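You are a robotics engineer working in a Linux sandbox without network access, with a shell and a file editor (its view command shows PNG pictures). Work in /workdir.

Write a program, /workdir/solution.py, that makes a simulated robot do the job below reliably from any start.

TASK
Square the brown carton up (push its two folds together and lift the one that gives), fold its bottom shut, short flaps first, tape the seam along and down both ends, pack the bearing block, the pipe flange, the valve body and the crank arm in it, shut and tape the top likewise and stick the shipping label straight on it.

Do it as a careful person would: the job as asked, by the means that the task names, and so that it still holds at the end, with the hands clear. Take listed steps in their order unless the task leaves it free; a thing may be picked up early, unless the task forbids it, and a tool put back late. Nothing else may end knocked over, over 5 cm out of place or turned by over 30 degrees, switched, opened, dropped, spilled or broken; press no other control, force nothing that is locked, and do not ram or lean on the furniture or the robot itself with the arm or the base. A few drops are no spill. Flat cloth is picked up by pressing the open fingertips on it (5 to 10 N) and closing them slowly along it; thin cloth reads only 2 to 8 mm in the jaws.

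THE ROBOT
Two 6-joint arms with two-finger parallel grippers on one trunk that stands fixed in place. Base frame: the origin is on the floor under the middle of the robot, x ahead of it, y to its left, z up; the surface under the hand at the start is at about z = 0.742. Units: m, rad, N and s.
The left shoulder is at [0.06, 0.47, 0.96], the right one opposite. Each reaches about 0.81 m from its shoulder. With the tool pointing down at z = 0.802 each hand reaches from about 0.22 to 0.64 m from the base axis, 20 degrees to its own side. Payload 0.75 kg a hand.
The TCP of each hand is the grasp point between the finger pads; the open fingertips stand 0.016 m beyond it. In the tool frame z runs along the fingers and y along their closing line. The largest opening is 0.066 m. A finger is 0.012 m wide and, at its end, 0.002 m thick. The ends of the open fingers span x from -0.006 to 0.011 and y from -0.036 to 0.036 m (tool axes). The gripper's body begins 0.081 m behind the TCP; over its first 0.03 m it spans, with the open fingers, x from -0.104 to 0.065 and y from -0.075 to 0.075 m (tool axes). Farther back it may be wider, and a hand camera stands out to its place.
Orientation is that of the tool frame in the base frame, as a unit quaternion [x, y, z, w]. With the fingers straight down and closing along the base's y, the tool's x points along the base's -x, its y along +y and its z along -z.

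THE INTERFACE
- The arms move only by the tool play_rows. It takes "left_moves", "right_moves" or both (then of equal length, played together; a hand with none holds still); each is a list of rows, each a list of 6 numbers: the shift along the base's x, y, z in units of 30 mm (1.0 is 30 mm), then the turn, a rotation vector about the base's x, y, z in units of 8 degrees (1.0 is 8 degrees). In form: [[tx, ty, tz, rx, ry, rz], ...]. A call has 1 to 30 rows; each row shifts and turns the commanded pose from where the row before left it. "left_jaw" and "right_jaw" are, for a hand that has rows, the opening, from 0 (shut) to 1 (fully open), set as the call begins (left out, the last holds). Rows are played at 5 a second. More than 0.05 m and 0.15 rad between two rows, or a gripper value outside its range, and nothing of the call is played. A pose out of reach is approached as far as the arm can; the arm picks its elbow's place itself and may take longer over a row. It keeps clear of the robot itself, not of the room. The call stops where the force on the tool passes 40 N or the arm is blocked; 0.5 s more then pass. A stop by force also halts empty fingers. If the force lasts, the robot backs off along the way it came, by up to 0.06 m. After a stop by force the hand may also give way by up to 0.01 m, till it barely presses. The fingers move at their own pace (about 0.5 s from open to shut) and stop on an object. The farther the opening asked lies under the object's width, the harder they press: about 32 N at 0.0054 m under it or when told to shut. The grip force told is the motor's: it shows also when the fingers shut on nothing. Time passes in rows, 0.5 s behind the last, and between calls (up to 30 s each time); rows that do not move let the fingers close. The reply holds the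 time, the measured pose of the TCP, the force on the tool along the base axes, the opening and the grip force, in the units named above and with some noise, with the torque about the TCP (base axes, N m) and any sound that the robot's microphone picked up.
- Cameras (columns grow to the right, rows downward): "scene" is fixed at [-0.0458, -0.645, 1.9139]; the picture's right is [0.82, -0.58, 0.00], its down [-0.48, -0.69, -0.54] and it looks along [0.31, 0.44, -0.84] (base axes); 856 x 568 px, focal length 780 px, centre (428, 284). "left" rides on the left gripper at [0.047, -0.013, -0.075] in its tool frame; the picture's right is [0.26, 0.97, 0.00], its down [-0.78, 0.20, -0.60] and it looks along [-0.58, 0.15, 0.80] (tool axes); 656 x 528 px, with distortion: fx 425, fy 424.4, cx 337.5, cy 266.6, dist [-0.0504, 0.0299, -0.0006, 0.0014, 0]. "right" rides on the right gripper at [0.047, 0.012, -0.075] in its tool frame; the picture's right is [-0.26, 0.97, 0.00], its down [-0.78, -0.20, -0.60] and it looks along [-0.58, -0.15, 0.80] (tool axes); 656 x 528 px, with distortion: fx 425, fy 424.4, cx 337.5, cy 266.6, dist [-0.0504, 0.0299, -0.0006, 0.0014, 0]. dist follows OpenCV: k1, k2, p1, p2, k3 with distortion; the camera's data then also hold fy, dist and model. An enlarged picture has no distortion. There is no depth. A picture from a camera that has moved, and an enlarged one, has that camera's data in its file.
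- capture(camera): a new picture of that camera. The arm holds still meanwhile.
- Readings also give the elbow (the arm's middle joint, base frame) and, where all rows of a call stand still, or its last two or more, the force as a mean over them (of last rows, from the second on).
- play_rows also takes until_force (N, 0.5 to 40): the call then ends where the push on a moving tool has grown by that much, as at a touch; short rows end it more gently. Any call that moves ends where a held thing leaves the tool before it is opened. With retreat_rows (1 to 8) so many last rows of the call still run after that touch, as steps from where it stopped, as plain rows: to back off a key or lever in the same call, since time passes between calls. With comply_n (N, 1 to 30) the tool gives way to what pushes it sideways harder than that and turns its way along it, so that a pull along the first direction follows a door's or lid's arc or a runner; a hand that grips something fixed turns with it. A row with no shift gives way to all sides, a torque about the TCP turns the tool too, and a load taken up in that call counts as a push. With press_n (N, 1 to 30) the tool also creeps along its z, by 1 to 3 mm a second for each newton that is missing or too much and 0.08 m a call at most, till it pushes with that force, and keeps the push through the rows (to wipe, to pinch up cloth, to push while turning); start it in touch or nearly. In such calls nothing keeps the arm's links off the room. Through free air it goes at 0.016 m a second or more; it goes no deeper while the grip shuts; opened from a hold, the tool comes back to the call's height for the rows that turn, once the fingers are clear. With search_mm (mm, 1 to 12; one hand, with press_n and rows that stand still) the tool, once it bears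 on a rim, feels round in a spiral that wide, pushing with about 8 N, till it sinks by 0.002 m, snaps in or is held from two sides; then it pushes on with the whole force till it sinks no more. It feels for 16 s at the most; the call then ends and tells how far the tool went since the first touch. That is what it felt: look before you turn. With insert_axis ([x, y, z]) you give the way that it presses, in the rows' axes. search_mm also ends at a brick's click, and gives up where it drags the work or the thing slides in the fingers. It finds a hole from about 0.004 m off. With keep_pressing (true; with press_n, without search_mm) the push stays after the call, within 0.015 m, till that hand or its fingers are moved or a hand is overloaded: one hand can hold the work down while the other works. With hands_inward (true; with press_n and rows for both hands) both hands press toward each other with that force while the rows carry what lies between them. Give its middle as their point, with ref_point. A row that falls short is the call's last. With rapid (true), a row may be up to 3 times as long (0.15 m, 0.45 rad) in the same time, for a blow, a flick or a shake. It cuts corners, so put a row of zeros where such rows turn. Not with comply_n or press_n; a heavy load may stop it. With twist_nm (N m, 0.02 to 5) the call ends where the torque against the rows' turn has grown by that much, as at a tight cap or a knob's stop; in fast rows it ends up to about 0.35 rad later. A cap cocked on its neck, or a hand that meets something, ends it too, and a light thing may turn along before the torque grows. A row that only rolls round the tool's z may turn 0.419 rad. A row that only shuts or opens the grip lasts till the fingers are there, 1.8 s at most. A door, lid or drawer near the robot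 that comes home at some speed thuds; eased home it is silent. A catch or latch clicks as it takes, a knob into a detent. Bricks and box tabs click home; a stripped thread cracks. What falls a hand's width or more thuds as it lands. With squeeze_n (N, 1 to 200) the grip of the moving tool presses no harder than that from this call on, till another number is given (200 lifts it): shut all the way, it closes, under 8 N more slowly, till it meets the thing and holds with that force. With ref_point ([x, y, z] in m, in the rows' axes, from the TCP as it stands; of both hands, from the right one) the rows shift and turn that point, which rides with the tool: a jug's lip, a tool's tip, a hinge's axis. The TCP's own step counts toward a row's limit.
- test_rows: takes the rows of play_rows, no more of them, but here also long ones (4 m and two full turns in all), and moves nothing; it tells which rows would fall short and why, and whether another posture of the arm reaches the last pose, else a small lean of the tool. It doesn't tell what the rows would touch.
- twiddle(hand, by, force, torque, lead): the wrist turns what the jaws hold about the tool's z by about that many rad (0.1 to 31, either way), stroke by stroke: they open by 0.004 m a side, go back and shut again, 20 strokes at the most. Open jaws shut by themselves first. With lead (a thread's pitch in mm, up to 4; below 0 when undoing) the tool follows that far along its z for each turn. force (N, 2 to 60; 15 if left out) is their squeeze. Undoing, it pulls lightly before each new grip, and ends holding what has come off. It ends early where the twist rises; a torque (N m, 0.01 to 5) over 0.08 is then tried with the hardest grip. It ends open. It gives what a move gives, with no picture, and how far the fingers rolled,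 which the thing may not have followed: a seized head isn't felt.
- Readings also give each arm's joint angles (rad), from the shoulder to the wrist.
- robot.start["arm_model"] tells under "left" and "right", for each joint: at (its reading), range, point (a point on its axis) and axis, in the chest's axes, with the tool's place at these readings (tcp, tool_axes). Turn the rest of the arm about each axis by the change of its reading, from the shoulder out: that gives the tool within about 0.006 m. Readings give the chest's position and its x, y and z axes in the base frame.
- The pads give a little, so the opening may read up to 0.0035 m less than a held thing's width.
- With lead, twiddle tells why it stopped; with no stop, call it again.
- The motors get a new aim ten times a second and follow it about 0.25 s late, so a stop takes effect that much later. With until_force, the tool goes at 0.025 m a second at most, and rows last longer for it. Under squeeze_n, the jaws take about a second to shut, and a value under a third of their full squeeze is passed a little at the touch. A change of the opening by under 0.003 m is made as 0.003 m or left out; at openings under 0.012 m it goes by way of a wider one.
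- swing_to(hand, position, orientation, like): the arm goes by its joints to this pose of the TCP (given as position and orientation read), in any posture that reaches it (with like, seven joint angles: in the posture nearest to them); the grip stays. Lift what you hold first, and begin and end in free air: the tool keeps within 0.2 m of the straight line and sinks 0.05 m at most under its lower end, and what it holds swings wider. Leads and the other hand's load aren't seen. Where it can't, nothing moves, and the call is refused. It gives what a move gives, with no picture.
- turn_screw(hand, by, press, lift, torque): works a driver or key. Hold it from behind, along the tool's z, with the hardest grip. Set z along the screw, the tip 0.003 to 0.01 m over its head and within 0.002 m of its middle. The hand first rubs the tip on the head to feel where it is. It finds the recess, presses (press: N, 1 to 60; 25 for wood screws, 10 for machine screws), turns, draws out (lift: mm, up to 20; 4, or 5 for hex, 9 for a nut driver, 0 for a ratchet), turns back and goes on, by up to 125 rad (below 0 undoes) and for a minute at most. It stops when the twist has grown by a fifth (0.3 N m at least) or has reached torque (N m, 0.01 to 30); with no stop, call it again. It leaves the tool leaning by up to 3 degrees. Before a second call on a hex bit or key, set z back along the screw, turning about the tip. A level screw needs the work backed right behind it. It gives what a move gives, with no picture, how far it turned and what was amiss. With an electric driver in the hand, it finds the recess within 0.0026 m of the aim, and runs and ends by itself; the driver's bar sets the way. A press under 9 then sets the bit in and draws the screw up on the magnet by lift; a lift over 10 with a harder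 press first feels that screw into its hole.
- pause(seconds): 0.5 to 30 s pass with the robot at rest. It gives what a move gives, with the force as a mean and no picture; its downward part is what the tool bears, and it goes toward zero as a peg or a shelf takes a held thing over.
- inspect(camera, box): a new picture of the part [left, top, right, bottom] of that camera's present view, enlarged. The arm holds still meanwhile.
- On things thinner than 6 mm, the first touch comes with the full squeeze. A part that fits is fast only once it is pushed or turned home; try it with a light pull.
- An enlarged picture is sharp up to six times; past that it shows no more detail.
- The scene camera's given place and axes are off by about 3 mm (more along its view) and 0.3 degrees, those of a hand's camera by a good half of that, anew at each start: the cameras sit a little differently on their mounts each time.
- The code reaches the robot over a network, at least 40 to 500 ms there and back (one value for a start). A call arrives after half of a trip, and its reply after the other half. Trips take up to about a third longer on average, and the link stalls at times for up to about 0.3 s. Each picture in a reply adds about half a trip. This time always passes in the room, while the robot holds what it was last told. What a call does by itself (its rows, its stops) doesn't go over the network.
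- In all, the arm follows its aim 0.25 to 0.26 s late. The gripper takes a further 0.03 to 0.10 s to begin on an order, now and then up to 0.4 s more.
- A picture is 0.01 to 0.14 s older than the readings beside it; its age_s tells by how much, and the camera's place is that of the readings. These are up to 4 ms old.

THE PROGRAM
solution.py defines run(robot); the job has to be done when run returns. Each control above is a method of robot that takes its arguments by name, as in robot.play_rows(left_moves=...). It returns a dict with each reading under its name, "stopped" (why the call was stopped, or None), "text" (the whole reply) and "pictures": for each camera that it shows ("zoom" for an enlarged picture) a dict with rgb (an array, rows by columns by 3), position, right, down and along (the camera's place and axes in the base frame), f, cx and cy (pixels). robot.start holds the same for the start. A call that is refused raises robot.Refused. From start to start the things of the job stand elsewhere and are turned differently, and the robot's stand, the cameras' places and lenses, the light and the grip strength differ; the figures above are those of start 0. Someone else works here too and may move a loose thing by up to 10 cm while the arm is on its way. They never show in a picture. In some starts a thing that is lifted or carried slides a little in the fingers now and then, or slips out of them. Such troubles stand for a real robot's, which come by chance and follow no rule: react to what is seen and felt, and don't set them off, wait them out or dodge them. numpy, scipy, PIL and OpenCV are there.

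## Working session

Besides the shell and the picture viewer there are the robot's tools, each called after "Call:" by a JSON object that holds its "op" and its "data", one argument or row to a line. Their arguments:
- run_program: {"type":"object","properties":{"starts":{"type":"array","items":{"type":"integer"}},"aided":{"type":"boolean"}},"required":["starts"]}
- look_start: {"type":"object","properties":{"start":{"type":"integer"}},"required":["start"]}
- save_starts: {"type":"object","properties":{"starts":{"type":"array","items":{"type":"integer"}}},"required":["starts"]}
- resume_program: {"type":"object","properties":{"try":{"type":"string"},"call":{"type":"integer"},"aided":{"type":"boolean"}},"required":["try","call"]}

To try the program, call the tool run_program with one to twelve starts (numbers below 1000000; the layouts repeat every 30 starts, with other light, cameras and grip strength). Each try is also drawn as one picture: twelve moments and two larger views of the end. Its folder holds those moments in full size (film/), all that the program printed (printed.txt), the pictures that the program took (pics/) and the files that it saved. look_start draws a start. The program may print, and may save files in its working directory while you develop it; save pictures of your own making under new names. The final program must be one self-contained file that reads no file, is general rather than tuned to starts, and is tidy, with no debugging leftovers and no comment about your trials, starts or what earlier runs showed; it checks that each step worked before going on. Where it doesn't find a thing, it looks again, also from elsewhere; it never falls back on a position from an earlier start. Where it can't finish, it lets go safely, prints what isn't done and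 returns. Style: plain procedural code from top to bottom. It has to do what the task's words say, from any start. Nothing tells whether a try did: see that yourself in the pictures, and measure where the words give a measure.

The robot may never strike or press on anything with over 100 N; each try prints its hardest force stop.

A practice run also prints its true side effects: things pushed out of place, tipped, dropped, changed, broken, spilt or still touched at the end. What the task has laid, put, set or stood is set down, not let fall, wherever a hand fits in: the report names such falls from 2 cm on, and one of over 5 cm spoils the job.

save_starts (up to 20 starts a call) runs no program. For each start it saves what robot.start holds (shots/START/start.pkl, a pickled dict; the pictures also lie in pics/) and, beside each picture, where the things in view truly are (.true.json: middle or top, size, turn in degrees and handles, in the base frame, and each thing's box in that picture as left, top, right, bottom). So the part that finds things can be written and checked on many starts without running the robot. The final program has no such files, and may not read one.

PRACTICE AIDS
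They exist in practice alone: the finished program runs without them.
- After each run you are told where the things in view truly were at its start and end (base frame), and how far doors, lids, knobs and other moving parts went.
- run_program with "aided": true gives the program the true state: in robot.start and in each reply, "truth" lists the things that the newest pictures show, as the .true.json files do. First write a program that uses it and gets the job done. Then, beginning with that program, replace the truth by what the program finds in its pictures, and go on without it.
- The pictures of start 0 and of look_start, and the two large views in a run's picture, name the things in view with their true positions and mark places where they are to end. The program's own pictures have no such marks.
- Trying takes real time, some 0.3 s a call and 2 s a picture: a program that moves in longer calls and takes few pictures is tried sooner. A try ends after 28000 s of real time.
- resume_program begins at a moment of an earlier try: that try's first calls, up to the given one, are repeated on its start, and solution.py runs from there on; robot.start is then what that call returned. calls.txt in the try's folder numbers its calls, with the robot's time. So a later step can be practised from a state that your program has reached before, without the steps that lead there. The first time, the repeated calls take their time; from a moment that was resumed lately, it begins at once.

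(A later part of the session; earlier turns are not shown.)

Call:
{"op": "run_program", "data": {
  "starts": [74,76,77,78,79,80,83,85,86,88],
  "aided": true
}}

```text
start 74: the program ran to its end; ended at 1533 s after 810 calls; force stops 0; side effects: none; picture: runs/109_start74/film.png
truly, at the start (base frame, m): brown carton middle [0.408, 0.046, 0.744], turned -95.0 degrees; bearing block middle [0.412, 0.44, 0.754], turned 77.0 degrees; brown carton inside top [0.364, 0.049, 0.82], turned -95.0 degrees; pipe flange middle [0.315, -0.28, 0.756], turned -94.0 degrees; valve body middle [0.283, 0.247, 0.757], turned 22.0 degrees; crank arm middle [0.296, -0.396, 0.752], turned 85.0 degrees; shipping label middle [0.45, 0.31, 0.815], turned -90.0 degrees; brown carton back bottom flap middle [0.307, -0.096, 0.753], turned to 0.0 degrees (shut 90.0, open 0.0); brown carton back wall middle [0.396, -0.104, 0.753], turned to 178.0 degrees (shut 90.0, open 0.0); brown carton right wall middle [0.393, -0.139, 0.746], turned to 2.0 degrees (shut 90.0, open 0.0); brown carton back top flap middle [0.484, -0.111, 0.753], turned to 0.0 degrees (shut 90.0, open 0.0); label feeder middle [0.476, 0.31, 0.777], turned -90.0 degrees; brown carton front bottom flap middle [0.32, 0.053, 0.744], turned to 0.0 degrees (shut 90.0, open 0.0); brown carton left bottom flap middle [0.327, 0.088, 0.75], turned to 0.0 degrees (shut 90.0, open 0.0); brown carton left wall middle [0.411, 0.081, 0.75], turned to 2.0 degrees (shut 90.0, open 0.0); brown carton front top flap middle [0.497, 0.038, 0.744], turned to 0.0 degrees (shut 90.0, open 0.0)
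truly, at the end (base frame, m): brown carton middle [0.39, 0.032, 0.794], turned -26.0 degrees; shipping label middle [0.373, -0.002, 0.847], turned -116.0 degrees; label feeder middle [0.476, 0.31, 0.777], turned -90.0 degrees; brown carton back wall middle [0.325, -0.107, 0.794], turned to 91.4 degrees (shut 90.0, open 0.0); red tape gun middle [0.522, -0.334, 0.769], turned -3.0 degrees; brown carton back top flap middle [0.342, -0.073, 0.845], turned to 89.7 degrees (shut 90.0, open 0.0); brown carton right top flap middle [0.423, -0.071, 0.841], turned to 90.0 degrees (shut 90.0, open 0.0); brown carton right wall middle [0.457, -0.087, 0.794], turned to 88.6 degrees (shut 90.0, open 0.0); brown carton left top flap middle [0.292, -0.004, 0.841], turned to 90.0 degrees (shut 90.0, open 0.0); brown carton left wall middle [0.257, 0.013, 0.794], turned to 88.6 degrees (shut 90.0, open 0.0); brown carton front top flap middle [0.373, -0.002, 0.845], turned to 90.3 degrees (shut 90.0, open 0.0)
truly, parts that move: brown carton back bottom flap turns from 90 (shut) to 0 (open) degrees: 0 at the start, 0 to 90.3 on the way, 90 at the end; brown carton back wall turns from 90 (shut) to 0 (open) degrees: 178 at the start, 45 to 178 on the way, 91.4 at the end; brown carton right wall turns from 90 (shut) to 0 (open) degrees: 2 at the start, 2 to 135 on the way, 88.6 at the end; brown carton back top flap turns from 90 (shut) to 0 (open) degrees: 0 at the start, -82.7 to 90.3 on the way, 89.7 at the end; brown carton front bottom flap turns from 90 (shut) to 0 (open) degrees: 0 at the start, 0 to 90.3 on the way, 90 at the end; brown carton left bottom flap turns from 90 (shut) to 0 (open) degrees: 0 at the start, 0 to 140.1 on the way, 89.7 at the end; brown carton left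 wall turns from 90 (shut) to 0 (open) degrees: 2 at the start, 2 to 135 on the way, 88.6 at the end; brown carton front top flap turns from 90 (shut) to 0 (open) degrees: 0 at the start, -85.4 to 90.3 on the way, 90.3 at the end

start 76: the program ran to its end; ended at 1383 s after 873 calls; force stops 0; side effects: none; picture: runs/109_start76/film.png
truly, at the start (base frame, m): brown carton middle [0.36, 0.046, 0.744], turned -102.0 degrees; bearing block middle [0.302, 0.283, 0.754], turned -49.0 degrees; brown carton inside top [0.316, 0.056, 0.82], turned -102.0 degrees; pipe flange middle [0.276, -0.316, 0.756], turned -85.0 degrees; valve body middle [0.324, 0.41, 0.757], turned -42.0 degrees; crank arm middle [0.26, -0.444, 0.752], turned 130.0 degrees; shipping label middle [0.424, 0.296, 0.815], turned -86.0 degrees; brown carton back wall middle [0.328, -0.1, 0.753], turned to 178.0 degrees (shut 90.0, open 0.0); brown carton back top flap middle [0.415, -0.119, 0.753], turned to 0.0 degrees (shut 90.0, open 0.0); brown carton back bottom flap middle [0.242, -0.081, 0.753], turned to 0.0 degrees (shut 90.0, open 0.0); label feeder middle [0.45, 0.298, 0.777], turned -86.0 degrees; brown carton front top flap middle [0.447, 0.028, 0.744], turned to 0.0 degrees (shut 90.0, open 0.0); brown carton left wall middle [0.367, 0.081, 0.75], turned to 2.0 degrees (shut 90.0, open 0.0); brown carton left bottom flap middle [0.284, 0.099, 0.75], turned to 0.0 degrees (shut 90.0, open 0.0); brown carton front bottom flap middle [0.273, 0.065, 0.744], turned to 0.0 degrees (shut 90.0, open 0.0); brown carton left top flap middle [0.45, 0.063, 0.75], turned to 0.0 degrees (shut 90.0, open 0.0)
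truly, at the end (base frame, m): brown carton middle [0.391, 0.041, 0.794], turned -25.0 degrees; shipping label middle [0.375, 0.003, 0.847], turned -116.0 degrees; label feeder middle [0.45, 0.298, 0.777], turned -86.0 degrees; red tape gun middle [0.483, -0.361, 0.769], turned 14.0 degrees; brown carton back wall middle [0.326, -0.098, 0.794], turned to 90.4 degrees (shut 90.0, open 0.0); brown carton back top flap middle [0.342, -0.064, 0.845], turned to 89.9 degrees (shut 90.0, open 0.0); brown carton left top flap middle [0.292, 0.003, 0.841], turned to 90.0 degrees (shut 90.0, open 0.0); brown carton left wall middle [0.257, 0.019, 0.794], turned to 89.6 degrees (shut 90.0, open 0.0); brown carton front top flap middle [0.375, 0.007, 0.845], turned to 90.3 degrees (shut 90.0, open 0.0)
truly, parts that move: brown carton back wall turns from 90 (shut) to 0 (open) degrees: 178 at the start, 45.2 to 178 on the way, 90.4 at the end; brown carton back top flap turns from 90 (shut) to 0 (open) degrees: 0 at the start, -81.1 to 90.3 on the way, 89.9 at the end; brown carton back bottom flap turns from 90 (shut) to 0 (open) degrees: 0 at the start, -8.6 to 90.4 on the way, 90 at the end; brown carton front top flap turns from 90 (shut) to 0 (open) degrees: 0 at the start, -83.6 to 90.3 on the way, 90.3 at the end; brown carton left wall turns from 90 (shut) to 0 (open) degrees: 2 at the start, 2 to 134.8 on the way, 89.6 at the end; brown carton left bottom flap turns from 90 (shut) to 0 (open) degrees: 0 at the start, 0 to 150.6 on the way, 89.7 at the end; brown carton front bottom flap turns from 90 (shut) to 0 (open) degrees: 0 at the start, -8.1 to 90.4 on the way, 90 at the end; brown carton left top flap turns from 90 (shut) to 0 (open) degrees: 0 at the start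, 0 to 138.6 on the way, 90 at the end

start 77: the program ran to its end; ended at 1121 s after 705 calls; force stops 4, the hardest at 40 N; side effects: none; picture: runs/109_start77/film.png
truly, at the start (base frame, m): brown carton middle [0.419, 0.032, 0.744], turned -103.0 degrees; bearing block middle [0.315, 0.334, 0.754], turned 153.0 degrees; brown carton inside top [0.375, 0.042, 0.82], turned -103.0 degrees; pipe flange middle [0.266, -0.299, 0.756], turned -24.0 degrees; valve body middle [0.261, 0.49, 0.757], turned -125.0 degrees; crank arm middle [0.317, -0.504, 0.752], turned -24.0 degrees; shipping label middle [0.432, 0.313, 0.815], turned -79.0 degrees; brown carton back bottom flap middle [0.298, -0.094, 0.753], turned to 0.0 degrees (shut 90.0, open 0.0); brown carton back wall middle [0.385, -0.114, 0.753], turned to 178.0 degrees (shut 90.0, open 0.0); brown carton right bottom flap middle [0.294, -0.129, 0.746], turned to -0.0 degrees (shut 90.0, open 0.0); brown carton right wall middle [0.377, -0.148, 0.746], turned to 2.0 degrees (shut 90.0, open 0.0); brown carton back top flap middle [0.472, -0.134, 0.753], turned to 0.0 degrees (shut 90.0, open 0.0); label feeder middle [0.458, 0.318, 0.777], turned -79.0 degrees; brown carton right top flap middle [0.46, -0.167, 0.746], turned to -0.0 degrees (shut 90.0, open 0.0); brown carton front bottom flap middle [0.332, 0.052, 0.744], turned to 0.0 degrees (shut 90.0, open 0.0); brown carton left bottom flap middle [0.344, 0.085, 0.75], turned to 0.0 degrees (shut 90.0, open 0.0)
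truly, at the end (base frame, m): brown carton middle [0.357, 0.019, 0.794], turned -22.0 degrees; shipping label middle [0.432, 0.313, 0.815], turned -79.0 degrees; brown carton back top flap middle [0.314, -0.096, 0.868], turned to 53.3 degrees (shut 90.0, open 0.0); brown carton front top flap middle [0.346, -0.01, 0.868], turned to 53.0 degrees (shut 90.0, open 0.0); brown carton left top flap middle [0.262, -0.025, 0.843], turned to 87.8 degrees (shut 90.0, open 0.0); brown carton back wall middle [0.303, -0.125, 0.794], turned to 90.9 degrees (shut 90.0, open 0.0); brown carton left wall middle [0.226, -0.012, 0.794], turned to 89.1 degrees (shut 90.0, open 0.0); brown carton right top flap middle [0.398, -0.081, 0.841], turned to 90.7 degrees (shut 90.0, open 0.0); brown carton left bottom flap middle [0.262, -0.025, 0.747], turned to 89.7 degrees (shut 90.0, open 0.0); brown carton back bottom flap middle [0.317, -0.089, 0.744], turned to 90.0 degrees (shut 90.0, open 0.0); brown carton right wall middle [0.434, -0.094, 0.794], turned to 89.1 degrees (shut 90.0, open 0.0); label feeder middle [0.458, 0.318, 0.777], turned -79.0 degrees; red tape gun middle [0.492, -0.352, 0.769], turned -1.0 degrees
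truly, parts that move: brown carton back bottom flap turns from 90 (shut) to 0 (open) degrees: 0 at the start, 0 to 90.3 on the way, 90 at the end; brown carton back wall turns from 90 (shut) to 0 (open) degrees: 178 at the start, 45 to 178 on the way, 90.9 at the end; brown carton right bottom flap turns from 90 (shut) to 0 (open) degrees: -0 at the start, -0 to 148.8 on the way, 89.7 at the end; brown carton right wall turns from 90 (shut) to 0 (open) degrees: 2 at the start, 2 to 135 on the way, 89.1 at the end; brown carton back top flap turns from 90 (shut) to 0 (open) degrees: 0 at the start, -82 to 90.4 on the way, 53.3 at the end; brown carton right top flap turns from 90 (shut) to 0 (open) degrees: -0 at the start, -0 to 152.4 on the way, 90.7 at the end; brown carton front bottom flap turns from 90 (shut) to 0 (open) degrees: 0 at the start, 0 to 90.3 on the way, 90 at the end; brown carton left bottom flap turns from 90 (shut) to 0 (open) degrees: 0 at the start, 0 to 144.6 on the way, 89.7 at the end
the arms were stopped in row 5 (right hand): the force on the tool passed its limit at 40 N (the readings are from after the stop); the commanded pose is now the measured one
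the arms were stopped in row 6 (right hand): the force on the tool passed its limit at 40 N (the readings are from after the stop); the commanded pose is now the measured one
the arms were stopped in row 5 (right hand): the force on the tool passed its limit at 40 N (the readings are from after the stop); the commanded pose is now the measured one
the arms were stopped in row 5 (right hand): the force on the tool passed its limit at 40 N (the readings are from after the stop); the commanded pose is now the measured one
FAILED tape2 Trouble("the long flaps don't shut")

start 78: the program ran to its end; ended at 1281 s after 835 calls; force stops 0; side effects: none; picture: runs/109_start78/film.png
truly, at the start (base frame, m): brown carton middle [0.404, 0.036, 0.744], turned -79.0 degrees; bearing block middle [0.285, 0.407, 0.754], turned -33.0 degrees; brown carton inside top [0.36, 0.027, 0.82], turned -79.0 degrees; pipe flange middle [0.232, -0.272, 0.756], turned 68.0 degrees; valve body middle [0.253, 0.305, 0.757], turned -106.0 degrees; crank arm middle [0.27, -0.439, 0.752], turned -86.0 degrees; shipping label middle [0.432, 0.325, 0.815], turned -109.0 degrees; brown carton back bottom flap middle [0.346, -0.129, 0.753], turned to 0.0 degrees (shut 90.0, open 0.0); brown carton back wall middle [0.433, -0.111, 0.753], turned to 178.0 degrees (shut 90.0, open 0.0); brown carton front bottom flap middle [0.316, 0.018, 0.744], turned to 0.0 degrees (shut 90.0, open 0.0); brown carton left bottom flap middle [0.313, 0.053, 0.75], turned to 0.0 degrees (shut 90.0, open 0.0); label feeder middle [0.456, 0.316, 0.777], turned -109.0 degrees; brown carton left wall middle [0.397, 0.07, 0.75], turned to 2.0 degrees (shut 90.0, open 0.0); brown carton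 back top flap middle [0.52, -0.094, 0.753], turned to 0.0 degrees (shut 90.0, open 0.0); brown carton front top flap middle [0.491, 0.053, 0.744], turned to 0.0 degrees (shut 90.0, open 0.0); brown carton left top flap middle [0.48, 0.087, 0.75], turned to 0.0 degrees (shut 90.0, open 0.0)
truly, at the end (base frame, m): brown carton middle [0.372, 0.037, 0.794], turned -24.0 degrees; shipping label middle [0.36, -0.001, 0.847], turned -114.0 degrees; label feeder middle [0.456, 0.316, 0.777], turned -109.0 degrees; red tape gun middle [0.469, -0.365, 0.769], turned -6.0 degrees; brown carton back wall middle [0.313, -0.104, 0.794], turned to 91.1 degrees (shut 90.0, open 0.0); brown carton back top flap middle [0.328, -0.07, 0.845], turned to 89.7 degrees (shut 90.0, open 0.0); brown carton right wall middle [0.445, -0.079, 0.794], turned to 88.9 degrees (shut 90.0, open 0.0); brown carton left top flap middle [0.275, -0.003, 0.841], turned to 90.0 degrees (shut 90.0, open 0.0); brown carton front top flap middle [0.357, 0.002, 0.845], turned to 90.3 degrees (shut 90.0, open 0.0); brown carton left wall middle [0.24, 0.011, 0.794], turned to 88.9 degrees (shut 90.0, open 0.0)
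truly, parts that move: brown carton back bottom flap turns from 90 (shut) to 0 (open) degrees: 0 at the start, -0.7 to 90.3 on the way, 90 at the end; brown carton back wall turns from 90 (shut) to 0 (open) degrees: 178 at the start, 45 to 178 on the way, 91.1 at the end; brown carton front bottom flap turns from 90 (shut) to 0 (open) degrees: 0 at the start, 0 to 90.3 on the way, 90 at the end; brown carton left bottom flap turns from 90 (shut) to 0 (open) degrees: 0 at the start, 0 to 144.3 on the way, 89.7 at the end; brown carton left wall turns from 90 (shut) to 0 (open) degrees: 2 at the start, 2 to 135 on the way, 88.9 at the end; brown carton back top flap turns from 90 (shut) to 0 (open) degrees: 0 at the start, -80.7 to 90.4 on the way, 89.7 at the end; brown carton front top flap turns from 90 (shut) to 0 (open) degrees: 0 at the start, -83.6 to 90.4 on the way, 90.3 at the end; brown carton left top flap turns from 90 (shut) to 0 (open) degrees: 0 at the start, 0 to 138.6 on the way, 90 at the end

start 79: the program ran to its end; ended at 1428 s after 847 calls; force stops 0; side effects: none; picture: runs/109_start79/film.png
truly, at the start (base frame, m): brown carton middle [0.43, 0.075, 0.744], turned -90.0 degrees; bearing block middle [0.3, 0.312, 0.754], turned -170.0 degrees; brown carton inside top [0.385, 0.075, 0.82], turned -90.0 degrees; pipe flange middle [0.315, -0.28, 0.756], turned -94.0 degrees; valve body middle [0.292, 0.485, 0.757], turned 31.0 degrees; crank arm middle [0.296, -0.436, 0.752], turned 48.0 degrees; shipping label middle [0.45, 0.31, 0.815], turned -90.0 degrees; label feeder middle [0.476, 0.31, 0.777], turned -90.0 degrees; brown carton left wall middle [0.43, 0.11, 0.75], turned to 2.0 degrees (shut 90.0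, open 0.0); brown carton left bottom flap middle [0.345, 0.11, 0.75], turned to 0.0 degrees (shut 90.0, open 0.0); brown carton left top flap middle [0.515, 0.11, 0.75], turned to 0.0 degrees (shut 90.0, open 0.0); brown carton back bottom flap middle [0.341, -0.075, 0.753], turned to 0.0 degrees (shut 90.0, open 0.0); brown carton right bottom flap middle [0.345, -0.11, 0.746], turned to -0.0 degrees (shut 90.0, open 0.0); brown carton front bottom flap middle [0.341, 0.075, 0.744], turned to 0.0 degrees (shut 90.0, open 0.0); brown carton front top flap middle [0.519, 0.075, 0.744], turned to 0.0 degrees (shut 90.0, open 0.0); brown carton back wall middle [0.43, -0.075, 0.753], turned to 178.0 degrees (shut 90.0, open 0.0)
truly, at the end (base frame, m): brown carton middle [0.375, 0.03, 0.794], turned -25.0 degrees; shipping label middle [0.361, -0.007, 0.847], turned -114.0 degrees; label feeder middle [0.476, 0.31, 0.777], turned -90.0 degrees; brown carton back wall middle [0.313, -0.11, 0.794], turned to 91.5 degrees (shut 90.0, open 0.0); brown carton back top flap middle [0.329, -0.076, 0.845], turned to 90.0 degrees (shut 90.0, open 0.0); red tape gun middle [0.529, -0.336, 0.769], turned -3.0 degrees; brown carton right top flap middle [0.41, -0.072, 0.841], turned to 90.0 degrees (shut 90.0, open 0.0); brown carton right wall middle [0.445, -0.087, 0.794], turned to 88.5 degrees (shut 90.0, open 0.0); brown carton left top flap middle [0.278, -0.008, 0.841], turned to 90.0 degrees (shut 90.0, open 0.0); brown carton front top flap middle [0.359, -0.004, 0.845], turned to 90.3 degrees (shut 90.0, open 0.0); brown carton left wall middle [0.243, 0.007, 0.794], turned to 88.5 degrees (shut 90.0, open 0.0)
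truly, parts that move: brown carton left wall turns from 90 (shut) to 0 (open) degrees: 2 at the start, 2 to 135 on the way, 88.5 at the end; brown carton left bottom flap turns from 90 (shut) to 0 (open) degrees: 0 at the start, 0 to 141.3 on the way, 89.7 at the end; brown carton left top flap turns from 90 (shut) to 0 (open) degrees: 0 at the start, 0 to 138.6 on the way, 90 at the end; brown carton back bottom flap turns from 90 (shut) to 0 (open) degrees: 0 at the start, -1.1 to 90.5 on the way, 90 at the end; brown carton right bottom flap turns from 90 (shut) to 0 (open) degrees: -0 at the start, -0 to 158.3 on the way, 89.7 at the end; brown carton front bottom flap turns from 90 (shut) to 0 (open) degrees: 0 at the start, -3.4 to 90.4 on the way, 90 at the end; brown carton front top flap turns from 90 (shut) to 0 (open) degrees: 0 at the start, -83.7 to 90.3 on the way, 90.3 at the end; brown carton back wall turns from 90 (shut) to 0 (open) degrees: 178 at the start, 45 to 178 on the way, 91.5 at the end

start 80: the program ran to its end; ended at 1551 s after 933 calls; force stops 0; side effects: none; picture: runs/109_start80/film.png
truly, at the start (base frame, m): brown carton middle [0.418, -0.029, 0.744], turned -77.0 degrees; bearing block middle [0.353, 0.447, 0.754], turned -34.0 degrees; brown carton inside top [0.374, -0.039, 0.82], turned -77.0 degrees; pipe flange middle [0.312, -0.287, 0.756], turned -103.0 degrees; valve body middle [0.343, 0.334, 0.757], turned -145.0 degrees; crank arm middle [0.416, -0.499, 0.752], turned 175.0 degrees; shipping label middle [0.538, 0.314, 0.815], turned -102.0 degrees; brown carton back bottom flap middle [0.365, -0.195, 0.753], turned to 0.0 degrees (shut 90.0, open 0.0); brown carton front bottom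 flap middle [0.331, -0.049, 0.744], turned to 0.0 degrees (shut 90.0, open 0.0); brown carton left bottom flap middle [0.327, -0.014, 0.75], turned to 0.0 degrees (shut 90.0, open 0.0); brown carton left wall middle [0.41, 0.006, 0.75], turned to 2.0 degrees (shut 90.0, open 0.0); brown carton back wall middle [0.452, -0.175, 0.753], turned to 178.0 degrees (shut 90.0, open 0.0); brown carton right bottom flap middle [0.377, -0.228, 0.746], turned to -0.0 degrees (shut 90.0, open 0.0); brown carton right wall middle [0.46, -0.209, 0.746], turned to 2.0 degrees (shut 90.0, open 0.0); brown carton left top flap middle [0.492, 0.025, 0.75], turned to 0.0 degrees (shut 90.0, open 0.0); brown carton back top flap middle [0.538, -0.154, 0.753], turned to 0.0 degrees (shut 90.0, open 0.0)
truly, at the end (base frame, m): brown carton middle [0.376, 0.032, 0.794], turned -24.0 degrees; shipping label middle [0.36, -0.007, 0.847], turned -113.0 degrees; brown carton back wall middle [0.317, -0.111, 0.794], turned to 91.3 degrees (shut 90.0, open 0.0); brown carton back top flap middle [0.332, -0.076, 0.845], turned to 90.0 degrees (shut 90.0, open 0.0); label feeder middle [0.564, 0.309, 0.777], turned -102.0 degrees; brown carton right top flap middle [0.414, -0.07, 0.84], turned to 91.3 degrees (shut 90.0, open 0.0); red tape gun middle [0.565, -0.367, 0.769], turned -6.0 degrees; brown carton right wall middle [0.449, -0.084, 0.794], turned to 88.7 degrees (shut 90.0, open 0.0); brown carton left top flap middle [0.279, -0.009, 0.841], turned to 90.0 degrees (shut 90.0, open 0.0); brown carton front top flap middle [0.361, -0.003, 0.845], turned to 90.3 degrees (shut 90.0, open 0.0); brown carton left wall middle [0.244, 0.005, 0.794], turned to 88.7 degrees (shut 90.0, open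 0.0)
truly, parts that move: brown carton back bottom flap turns from 90 (shut) to 0 (open) degrees: 0 at the start, 0 to 90.3 on the way, 90 at the end; brown carton front bottom flap turns from 90 (shut) to 0 (open) degrees: 0 at the start, 0 to 90.3 on the way, 90 at the end; brown carton left bottom flap turns from 90 (shut) to 0 (open) degrees: 0 at the start, 0 to 146.5 on the way, 89.7 at the end; brown carton left wall turns from 90 (shut) to 0 (open) degrees: 2 at the start, 2 to 135 on the way, 88.7 at the end; brown carton back wall turns from 90 (shut) to 0 (open) degrees: 178 at the start, 45 to 178 on the way, 91.3 at the end; brown carton right bottom flap turns from 90 (shut) to 0 (open) degrees: -0 at the start, -0 to 145.3 on the way, 89.7 at the end; brown carton right wall turns from 90 (shut) to 0 (open) degrees: 2 at the start, 2 to 135 on the way, 88.7 at the end; brown carton left top flap turns from 90 (shut) to 0 (open) degrees: 0 at the start, 0 to 138.7 on the way, 90 at the end
the tape doesn't come off the roll

start 83: the program ran to its end; ended at 1259 s after 830 calls; force stops 0; side effects: none; picture: runs/109_start83/film.png
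truly, at the start (base frame, m): brown carton middle [0.392, 0.085, 0.744], turned -90.0 degrees; bearing block middle [0.326, 0.352, 0.754], turned -139.0 degrees; brown carton inside top [0.348, 0.085, 0.82], turned -90.0 degrees; pipe flange middle [0.32, -0.349, 0.756], turned 12.0 degrees; valve body middle [0.495, 0.447, 0.757], turned -19.0 degrees; crank arm middle [0.325, -0.44, 0.752], turned -29.0 degrees; shipping label middle [0.443, 0.329, 0.815], turned -101.0 degrees; label feeder middle [0.468, 0.324, 0.777], turned -101.0 degrees; brown carton back bottom flap middle [0.305, -0.066, 0.753], turned to 0.0 degrees (shut 90.0, open 0.0); brown carton right bottom flap middle [0.309, -0.101, 0.746], turned to -0.0 degrees (shut 90.0, open 0.0); brown carton back wall middle [0.394, -0.065, 0.753], turned to 178.0 degrees (shut 90.0, open 0.0); brown carton left wall middle [0.392, 0.12, 0.75], turned to 2.0 degrees (shut 90.0, open 0.0); brown carton right wall middle [0.394, -0.1, 0.746], turned to 2.0 degrees (shut 90.0, open 0.0); brown carton left top flap middle [0.477, 0.121, 0.75], turned to 0.0 degrees (shut 90.0, open 0.0); brown carton left bottom flap middle [0.307, 0.119, 0.75], turned to 0.0 degrees (shut 90.0, open 0.0); brown carton front bottom flap middle [0.304, 0.084, 0.744], turned to 0.0 degrees (shut 90.0, open 0.0)
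truly, at the end (base frame, m): brown carton middle [0.377, 0.029, 0.794], turned -24.0 degrees; shipping label middle [0.361, -0.011, 0.847], turned -114.0 degrees; label feeder middle [0.468, 0.324, 0.777], turned -101.0 degrees; brown carton back wall middle [0.32, -0.114, 0.794], turned to 91.8 degrees (shut 90.0, open 0.0); brown carton back top flap middle [0.335, -0.079, 0.845], turned to 90.0 degrees (shut 90.0, open 0.0); brown carton right top flap middle [0.415, -0.073, 0.839], turned to 92.6 degrees (shut 90.0, open 0.0); red tape gun middle [0.563, -0.353, 0.769], turned -6.0 degrees; brown carton right wall middle [0.451, -0.087, 0.794], turned to 88.2 degrees (shut 90.0, open 0.0); brown carton left top flap middle [0.281, -0.012, 0.841], turned to 90.0 degrees (shut 90.0, open 0.0); brown carton front top flap middle [0.361, -0.006, 0.845], turned to 90.3 degrees (shut 90.0, open 0.0); brown carton left wall middle [0.246, 0.002, 0.794], turned to 88.2 degrees (shut 90.0, open 0.0)
truly, parts that move: brown carton back bottom flap turns from 90 (shut) to 0 (open) degrees: 0 at the start, 0 to 90.3 on the way, 90 at the end; brown carton right bottom flap turns from 90 (shut) to 0 (open) degrees: -0 at the start, -0 to 149.8 on the way, 89.7 at the end; brown carton back wall turns from 90 (shut) to 0 (open) degrees: 178 at the start, 45 to 178 on the way, 91.8 at the end; brown carton left wall turns from 90 (shut) to 0 (open) degrees: 2 at the start, 2 to 135 on the way, 88.2 at the end; brown carton right wall turns from 90 (shut) to 0 (open) degrees: 2 at the start, 2 to 135 on the way, 88.2 at the end; brown carton left top flap turns from 90 (shut) to 0 (open) degrees: 0 at the start, 0 to 138.6 on the way, 90 at the end; brown carton left bottom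 flap turns from 90 (shut) to 0 (open) degrees: 0 at the start, 0 to 146.7 on the way, 89.7 at the end; brown carton front bottom flap turns from 90 (shut) to 0 (open) degrees: 0 at the start, 0 to 90.3 on the way, 90 at the end
the tape doesn't come off the roll

start 85: the program ran to its end; ended at 681 s after 366 calls; force stops 0; side effects: none; picture: runs/109_start85/film.png
truly, at the start (base frame, m): brown carton middle [0.479, 0.001, 0.744], turned -112.0 degrees; bearing block middle [0.445, 0.236, 0.754], turned 96.0 degrees; brown carton inside top [0.437, 0.018, 0.82], turned -112.0 degrees; pipe flange middle [0.337, -0.276, 0.757], turned -30.0 degrees; valve body middle [0.386, 0.436, 0.757], turned 145.0 degrees; crank arm middle [0.349, -0.431, 0.752], turned -71.0 degrees; shipping label middle [0.58, 0.254, 0.815], turned -91.0 degrees; brown carton back bottom flap middle [0.341, -0.105, 0.753], turned to 0.0 degrees (shut 90.0, open 0.0); brown carton back wall middle [0.423, -0.138, 0.753], turned to 178.0 degrees (shut 90.0, open 0.0); brown carton front bottom flap middle [0.396, 0.034, 0.744], turned to 0.0 degrees (shut 90.0, open 0.0); brown carton back top flap middle [0.506, -0.171, 0.753], turned to 0.0 degrees (shut 90.0, open 0.0); brown carton left bottom flap middle [0.413, 0.065, 0.75], turned to 0.0 degrees (shut 90.0, open 0.0); brown carton left wall middle [0.492, 0.034, 0.75], turned to 2.0 degrees (shut 90.0, open 0.0); brown carton front top flap middle [0.561, -0.031, 0.744], turned to 0.0 degrees (shut 90.0, open 0.0); brown carton left top flap middle [0.571, 0.003, 0.75], turned to 0.0 degrees (shut 90.0, open 0.0); label feeder middle [0.606, 0.253, 0.777], turned -91.0 degrees
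truly, at the end (base frame, m): brown carton middle [0.49, -0.027, 0.868], turned 155.0 degrees; bearing block middle [0.445, 0.236, 0.754], turned 96.0 degrees; brown carton inside top [0.457, -0.096, 0.913], turned 155.0 degrees; pipe flange middle [0.337, -0.276, 0.757], turned -30.0 degrees; valve body middle [0.386, 0.436, 0.757], turned 145.0 degrees; shipping label middle [0.58, 0.254, 0.815], turned -91.0 degrees; brown carton right bottom flap middle [0.353, -0.046, 0.953], turned to -1.0 degrees (shut 90.0, open 0.0); brown carton back bottom flap middle [0.419, -0.163, 0.957], turned to 0.3 degrees (shut 90.0, open 0.0); brown carton front bottom flap middle [0.491, -0.026, 0.957], turned to -1.5 degrees (shut 90.0, open 0.0); brown carton right wall middle [0.353, -0.047, 0.868], turned to 87.7 degrees (shut 90.0, open 0.0); brown carton back wall middle [0.419, -0.163, 0.868], turned to 92.3 degrees (shut 90.0, open 0.0); brown carton left bottom flap middle [0.524, -0.127, 0.93], turned to 66.8 degrees (shut 90.0, open 0.0); brown carton right top flap middle [0.354, -0.047, 0.784], turned to -0.0 degrees (shut 90.0, open 0.0); brown carton back top flap middle [0.419, -0.163, 0.78], turned to 0.6 degrees (shut 90.0, open 0.0); brown carton left wall middle [0.555, -0.143, 0.868], turned to 87.7 degrees (shut 90.0, open 0.0); brown carton front top flap middle [0.49, -0.028, 0.78], turned to 1.2 degrees (shut 90.0, open 0.0)
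truly, parts that move: brown carton back bottom flap turns from 90 (shut) to 0 (open) degrees: 0 at the start, 0 to 0.4 on the way, 0.3 at the end; brown carton back wall turns from 90 (shut) to 0 (open) degrees: 178 at the start, 45.3 to 178 on the way, 92.3 at the end; brown carton front bottom flap turns from 90 (shut) to 0 (open) degrees: 0 at the start, -9.9 to 0.3 on the way, -1.5 at the end; brown carton back top flap turns from 90 (shut) to 0 (open) degrees: 0 at the start, -0.7 to 1.2 on the way, 0.6 at the end; brown carton left bottom flap turns from 90 (shut) to 0 (open) degrees: 0 at the start, 0 to 112.1 on the way, 66.8 at the end; brown carton left wall turns from 90 (shut) to 0 (open) degrees: 2 at the start, 2 to 134.7 on the way, 87.7 at the end; brown carton front top flap turns from 90 (shut) to 0 (open) degrees: 0 at the start, 0 to 2.5 on the way, 1.2 at the end; brown carton left top flap turns from 90 (shut) to 0 (open) degrees: 0 at the start, 0 to 0 on the way, -0 at the end
the fingers didn't get down into the carton
the fingers didn't get down into the carton
FAILED short1 Trouble("the short flaps don't stay in")

start 86: the program ran to its end; ended at 1277 s after 796 calls; force stops 0; side effects: none; picture: runs/109_start86/film.png
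truly, at the start (base frame, m): brown carton middle [0.427, -0.051, 0.744], turned -75.0 degrees; bearing block middle [0.389, 0.364, 0.754], turned 95.0 degrees; brown carton inside top [0.384, -0.063, 0.82], turned -75.0 degrees; pipe flange middle [0.344, -0.329, 0.756], turned -77.0 degrees; valve body middle [0.291, 0.335, 0.757], turned 54.0 degrees; crank arm middle [0.331, -0.485, 0.752], turned 72.0 degrees; shipping label middle [0.508, 0.27, 0.815], turned -92.0 degrees; brown carton front bottom flap middle [0.341, -0.074, 0.744], turned to 0.0 degrees (shut 90.0, open 0.0); brown carton left bottom flap middle [0.336, -0.039, 0.75], turned to 0.0 degrees (shut 90.0, open 0.0); brown carton back bottom flap middle [0.379, -0.219, 0.753], turned to 0.0 degrees (shut 90.0, open 0.0); brown carton left wall middle [0.418, -0.017, 0.75], turned to 2.0 degrees (shut 90.0, open 0.0); brown carton back wall middle [0.465, -0.196, 0.753], turned to 178.0 degrees (shut 90.0, open 0.0); brown carton left top flap middle [0.5, 0.005, 0.75], turned to 0.0 degrees (shut 90.0, open 0.0); brown carton front top flap middle [0.513, -0.028, 0.744], turned to 0.0 degrees (shut 90.0, open 0.0); brown carton back top flap middle [0.551, -0.173, 0.753], turned to 0.0 degrees (shut 90.0, open 0.0); label feeder middle [0.534, 0.269, 0.777], turned -92.0 degrees
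truly, at the end (base frame, m): brown carton middle [0.381, 0.036, 0.794], turned -25.0 degrees; shipping label middle [0.369, 0.0, 0.847], turned -115.0 degrees; brown carton back wall middle [0.322, -0.105, 0.794], turned to 92.1 degrees (shut 90.0, open 0.0); brown carton back top flap middle [0.338, -0.071, 0.845], turned to 89.5 degrees (shut 90.0, open 0.0); label feeder middle [0.534, 0.269, 0.777], turned -92.0 degrees; red tape gun middle [0.557, -0.411, 0.769], turned -11.0 degrees; brown carton right top flap middle [0.418, -0.067, 0.841], turned to 90.4 degrees (shut 90.0, open 0.0); brown carton right wall middle [0.453, -0.081, 0.794], turned to 87.9 degrees (shut 90.0, open 0.0); brown carton left top flap middle [0.285, -0.002, 0.841], turned to 90.0 degrees (shut 90.0, open 0.0); brown carton front top flap middle [0.365, 0.002, 0.845], turned to 90.3 degrees (shut 90.0, open 0.0); brown carton left wall middle [0.25, 0.012, 0.794], turned to 87.9 degrees (shut 90.0, open 0.0)
truly, parts that move: brown carton front bottom flap turns from 90 (shut) to 0 (open) degrees: 0 at the start, -1.9 to 90.4 on the way, 90 at the end; brown carton left bottom flap turns from 90 (shut) to 0 (open) degrees: 0 at the start, 0 to 146.5 on the way, 89.7 at the end; brown carton back bottom flap turns from 90 (shut) to 0 (open) degrees: 0 at the start, -1.3 to 90.4 on the way, 90 at the end; brown carton left wall turns from 90 (shut) to 0 (open) degrees: 2 at the start, 2 to 135 on the way, 87.9 at the end; brown carton back wall turns from 90 (shut) to 0 (open) degrees: 178 at the start, 45 to 178 on the way, 92.1 at the end; brown carton left top flap turns from 90 (shut) to 0 (open) degrees: 0 at the start, 0 to 138.7 on the way, 90 at the end; brown carton front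 top flap turns from 90 (shut) to 0 (open) degrees: 0 at the start, -83 to 90.4 on the way, 90.3 at the end; brown carton back top flap turns from 90 (shut) to 0 (open) degrees: 0 at the start, -93.3 to 90.3 on the way, 89.5 at the end

start 88: the program ran to its end; ended at 1256 s after 840 calls; force stops 1, the hardest at 40 N; side effects: none; picture: runs/109_start88/film.png
truly, at the start (base frame, m): brown carton middle [0.498, 0.044, 0.744], turned -88.0 degrees; bearing block middle [0.404, 0.466, 0.754], turned -52.0 degrees; brown carton inside top [0.453, 0.043, 0.82], turned -88.0 degrees; pipe flange middle [0.354, -0.27, 0.756], turned 21.0 degrees; valve body middle [0.386, 0.313, 0.757], turned -41.0 degrees; crank arm middle [0.401, -0.471, 0.752], turned 84.0 degrees; shipping label middle [0.544, 0.333, 0.815], turned -95.0 degrees; brown carton back bottom flap middle [0.414, -0.109, 0.753], turned to 0.0 degrees (shut 90.0, open 0.0); brown carton back wall middle [0.503, -0.105, 0.753], turned to 178.0 degrees (shut 90.0, open 0.0); brown carton front bottom flap middle [0.409, 0.041, 0.744], turned to 0.0 degrees (shut 90.0, open 0.0); brown carton back top flap middle [0.592, -0.102, 0.753], turned to 0.0 degrees (shut 90.0, open 0.0); brown carton left bottom flap middle [0.412, 0.076, 0.75], turned to 0.0 degrees (shut 90.0, open 0.0); brown carton left wall middle [0.497, 0.08, 0.75], turned to 2.0 degrees (shut 90.0, open 0.0); brown carton front top flap middle [0.587, 0.048, 0.744], turned to 0.0 degrees (shut 90.0, open 0.0); red tape gun middle [0.592, -0.354, 0.769], turned 2.0 degrees; brown carton left top flap middle [0.581, 0.083, 0.75], turned to 0.0 degrees (shut 90.0, open 0.0)
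truly, at the end (base frame, m): brown carton middle [0.414, 0.026, 0.794], turned -21.0 degrees; shipping label middle [0.4, -0.013, 0.847], turned -111.0 degrees; brown carton back top flap middle [0.376, -0.083, 0.845], turned to 89.8 degrees (shut 90.0, open 0.0); label feeder middle [0.57, 0.331, 0.777], turned -95.0 degrees; brown carton left top flap middle [0.319, -0.019, 0.841], turned to 90.0 degrees (shut 90.0, open 0.0); red tape gun middle [0.6, -0.36, 0.769], turned -6.0 degrees; brown carton right wall middle [0.493, -0.085, 0.794], turned to 88.8 degrees (shut 90.0, open 0.0); brown carton front top flap middle [0.4, -0.009, 0.845], turned to 90.3 degrees (shut 90.0, open 0.0); brown carton left wall middle [0.283, -0.007, 0.794], turned to 88.8 degrees (shut 90.0, open 0.0)
truly, parts that move: brown carton back bottom flap turns from 90 (shut) to 0 (open) degrees: 0 at the start, -1.6 to 90.4 on the way, 90 at the end; brown carton back wall turns from 90 (shut) to 0 (open) degrees: 178 at the start, 45 to 178 on the way, 91.2 at the end; brown carton front bottom flap turns from 90 (shut) to 0 (open) degrees: 0 at the start, -4.7 to 90.4 on the way, 90 at the end; brown carton back top flap turns from 90 (shut) to 0 (open) degrees: 0 at the start, -79.1 to 90.3 on the way, 89.8 at the end; brown carton left bottom flap turns from 90 (shut) to 0 (open) degrees: 0 at the start, 0 to 135.7 on the way, 89.7 at the end; brown carton left wall turns from 90 (shut) to 0 (open) degrees: 2 at the start, 2 to 135 on the way, 88.8 at the end; brown carton front top flap turns from 90 (shut) to 0 (open) degrees: 0 at the start, -84.8 to 90.3 on the way, 90.3 at the end; brown carton left top flap turns from 90 (shut) to 0 (open) degrees: 0 at the start, 0 to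 138.6 on the way, 90 at the end
the arms were stopped in row 5 (right hand): the force on the tool passed its limit at 40 N (the readings are from after the stop); the commanded pose is now the measured one
```

```bash
cd /workdir; cp -r src tools/src_109; ls runs | tail -12; wc -l src/*.py
```

```text
107_start73
108_start66
109_start74
109_start76
109_start77
109_start78
109_start79
109_start80
109_start83
109_start85
109_start86
109_start88
   273 src/carton.py
   143 src/dev.py
    44 src/dev0.py
   206 src/flaps.py
   126 src/geom.py
   349 src/gun.py
   147 src/label.py
   166 src/main.py
   465 src/motion.py
   126 src/parts.py
    44 src/seam.py
   235 src/square.py
   121 src/survey.py
   157 src/things.py
   308 src/vision.py
  2910 total
```

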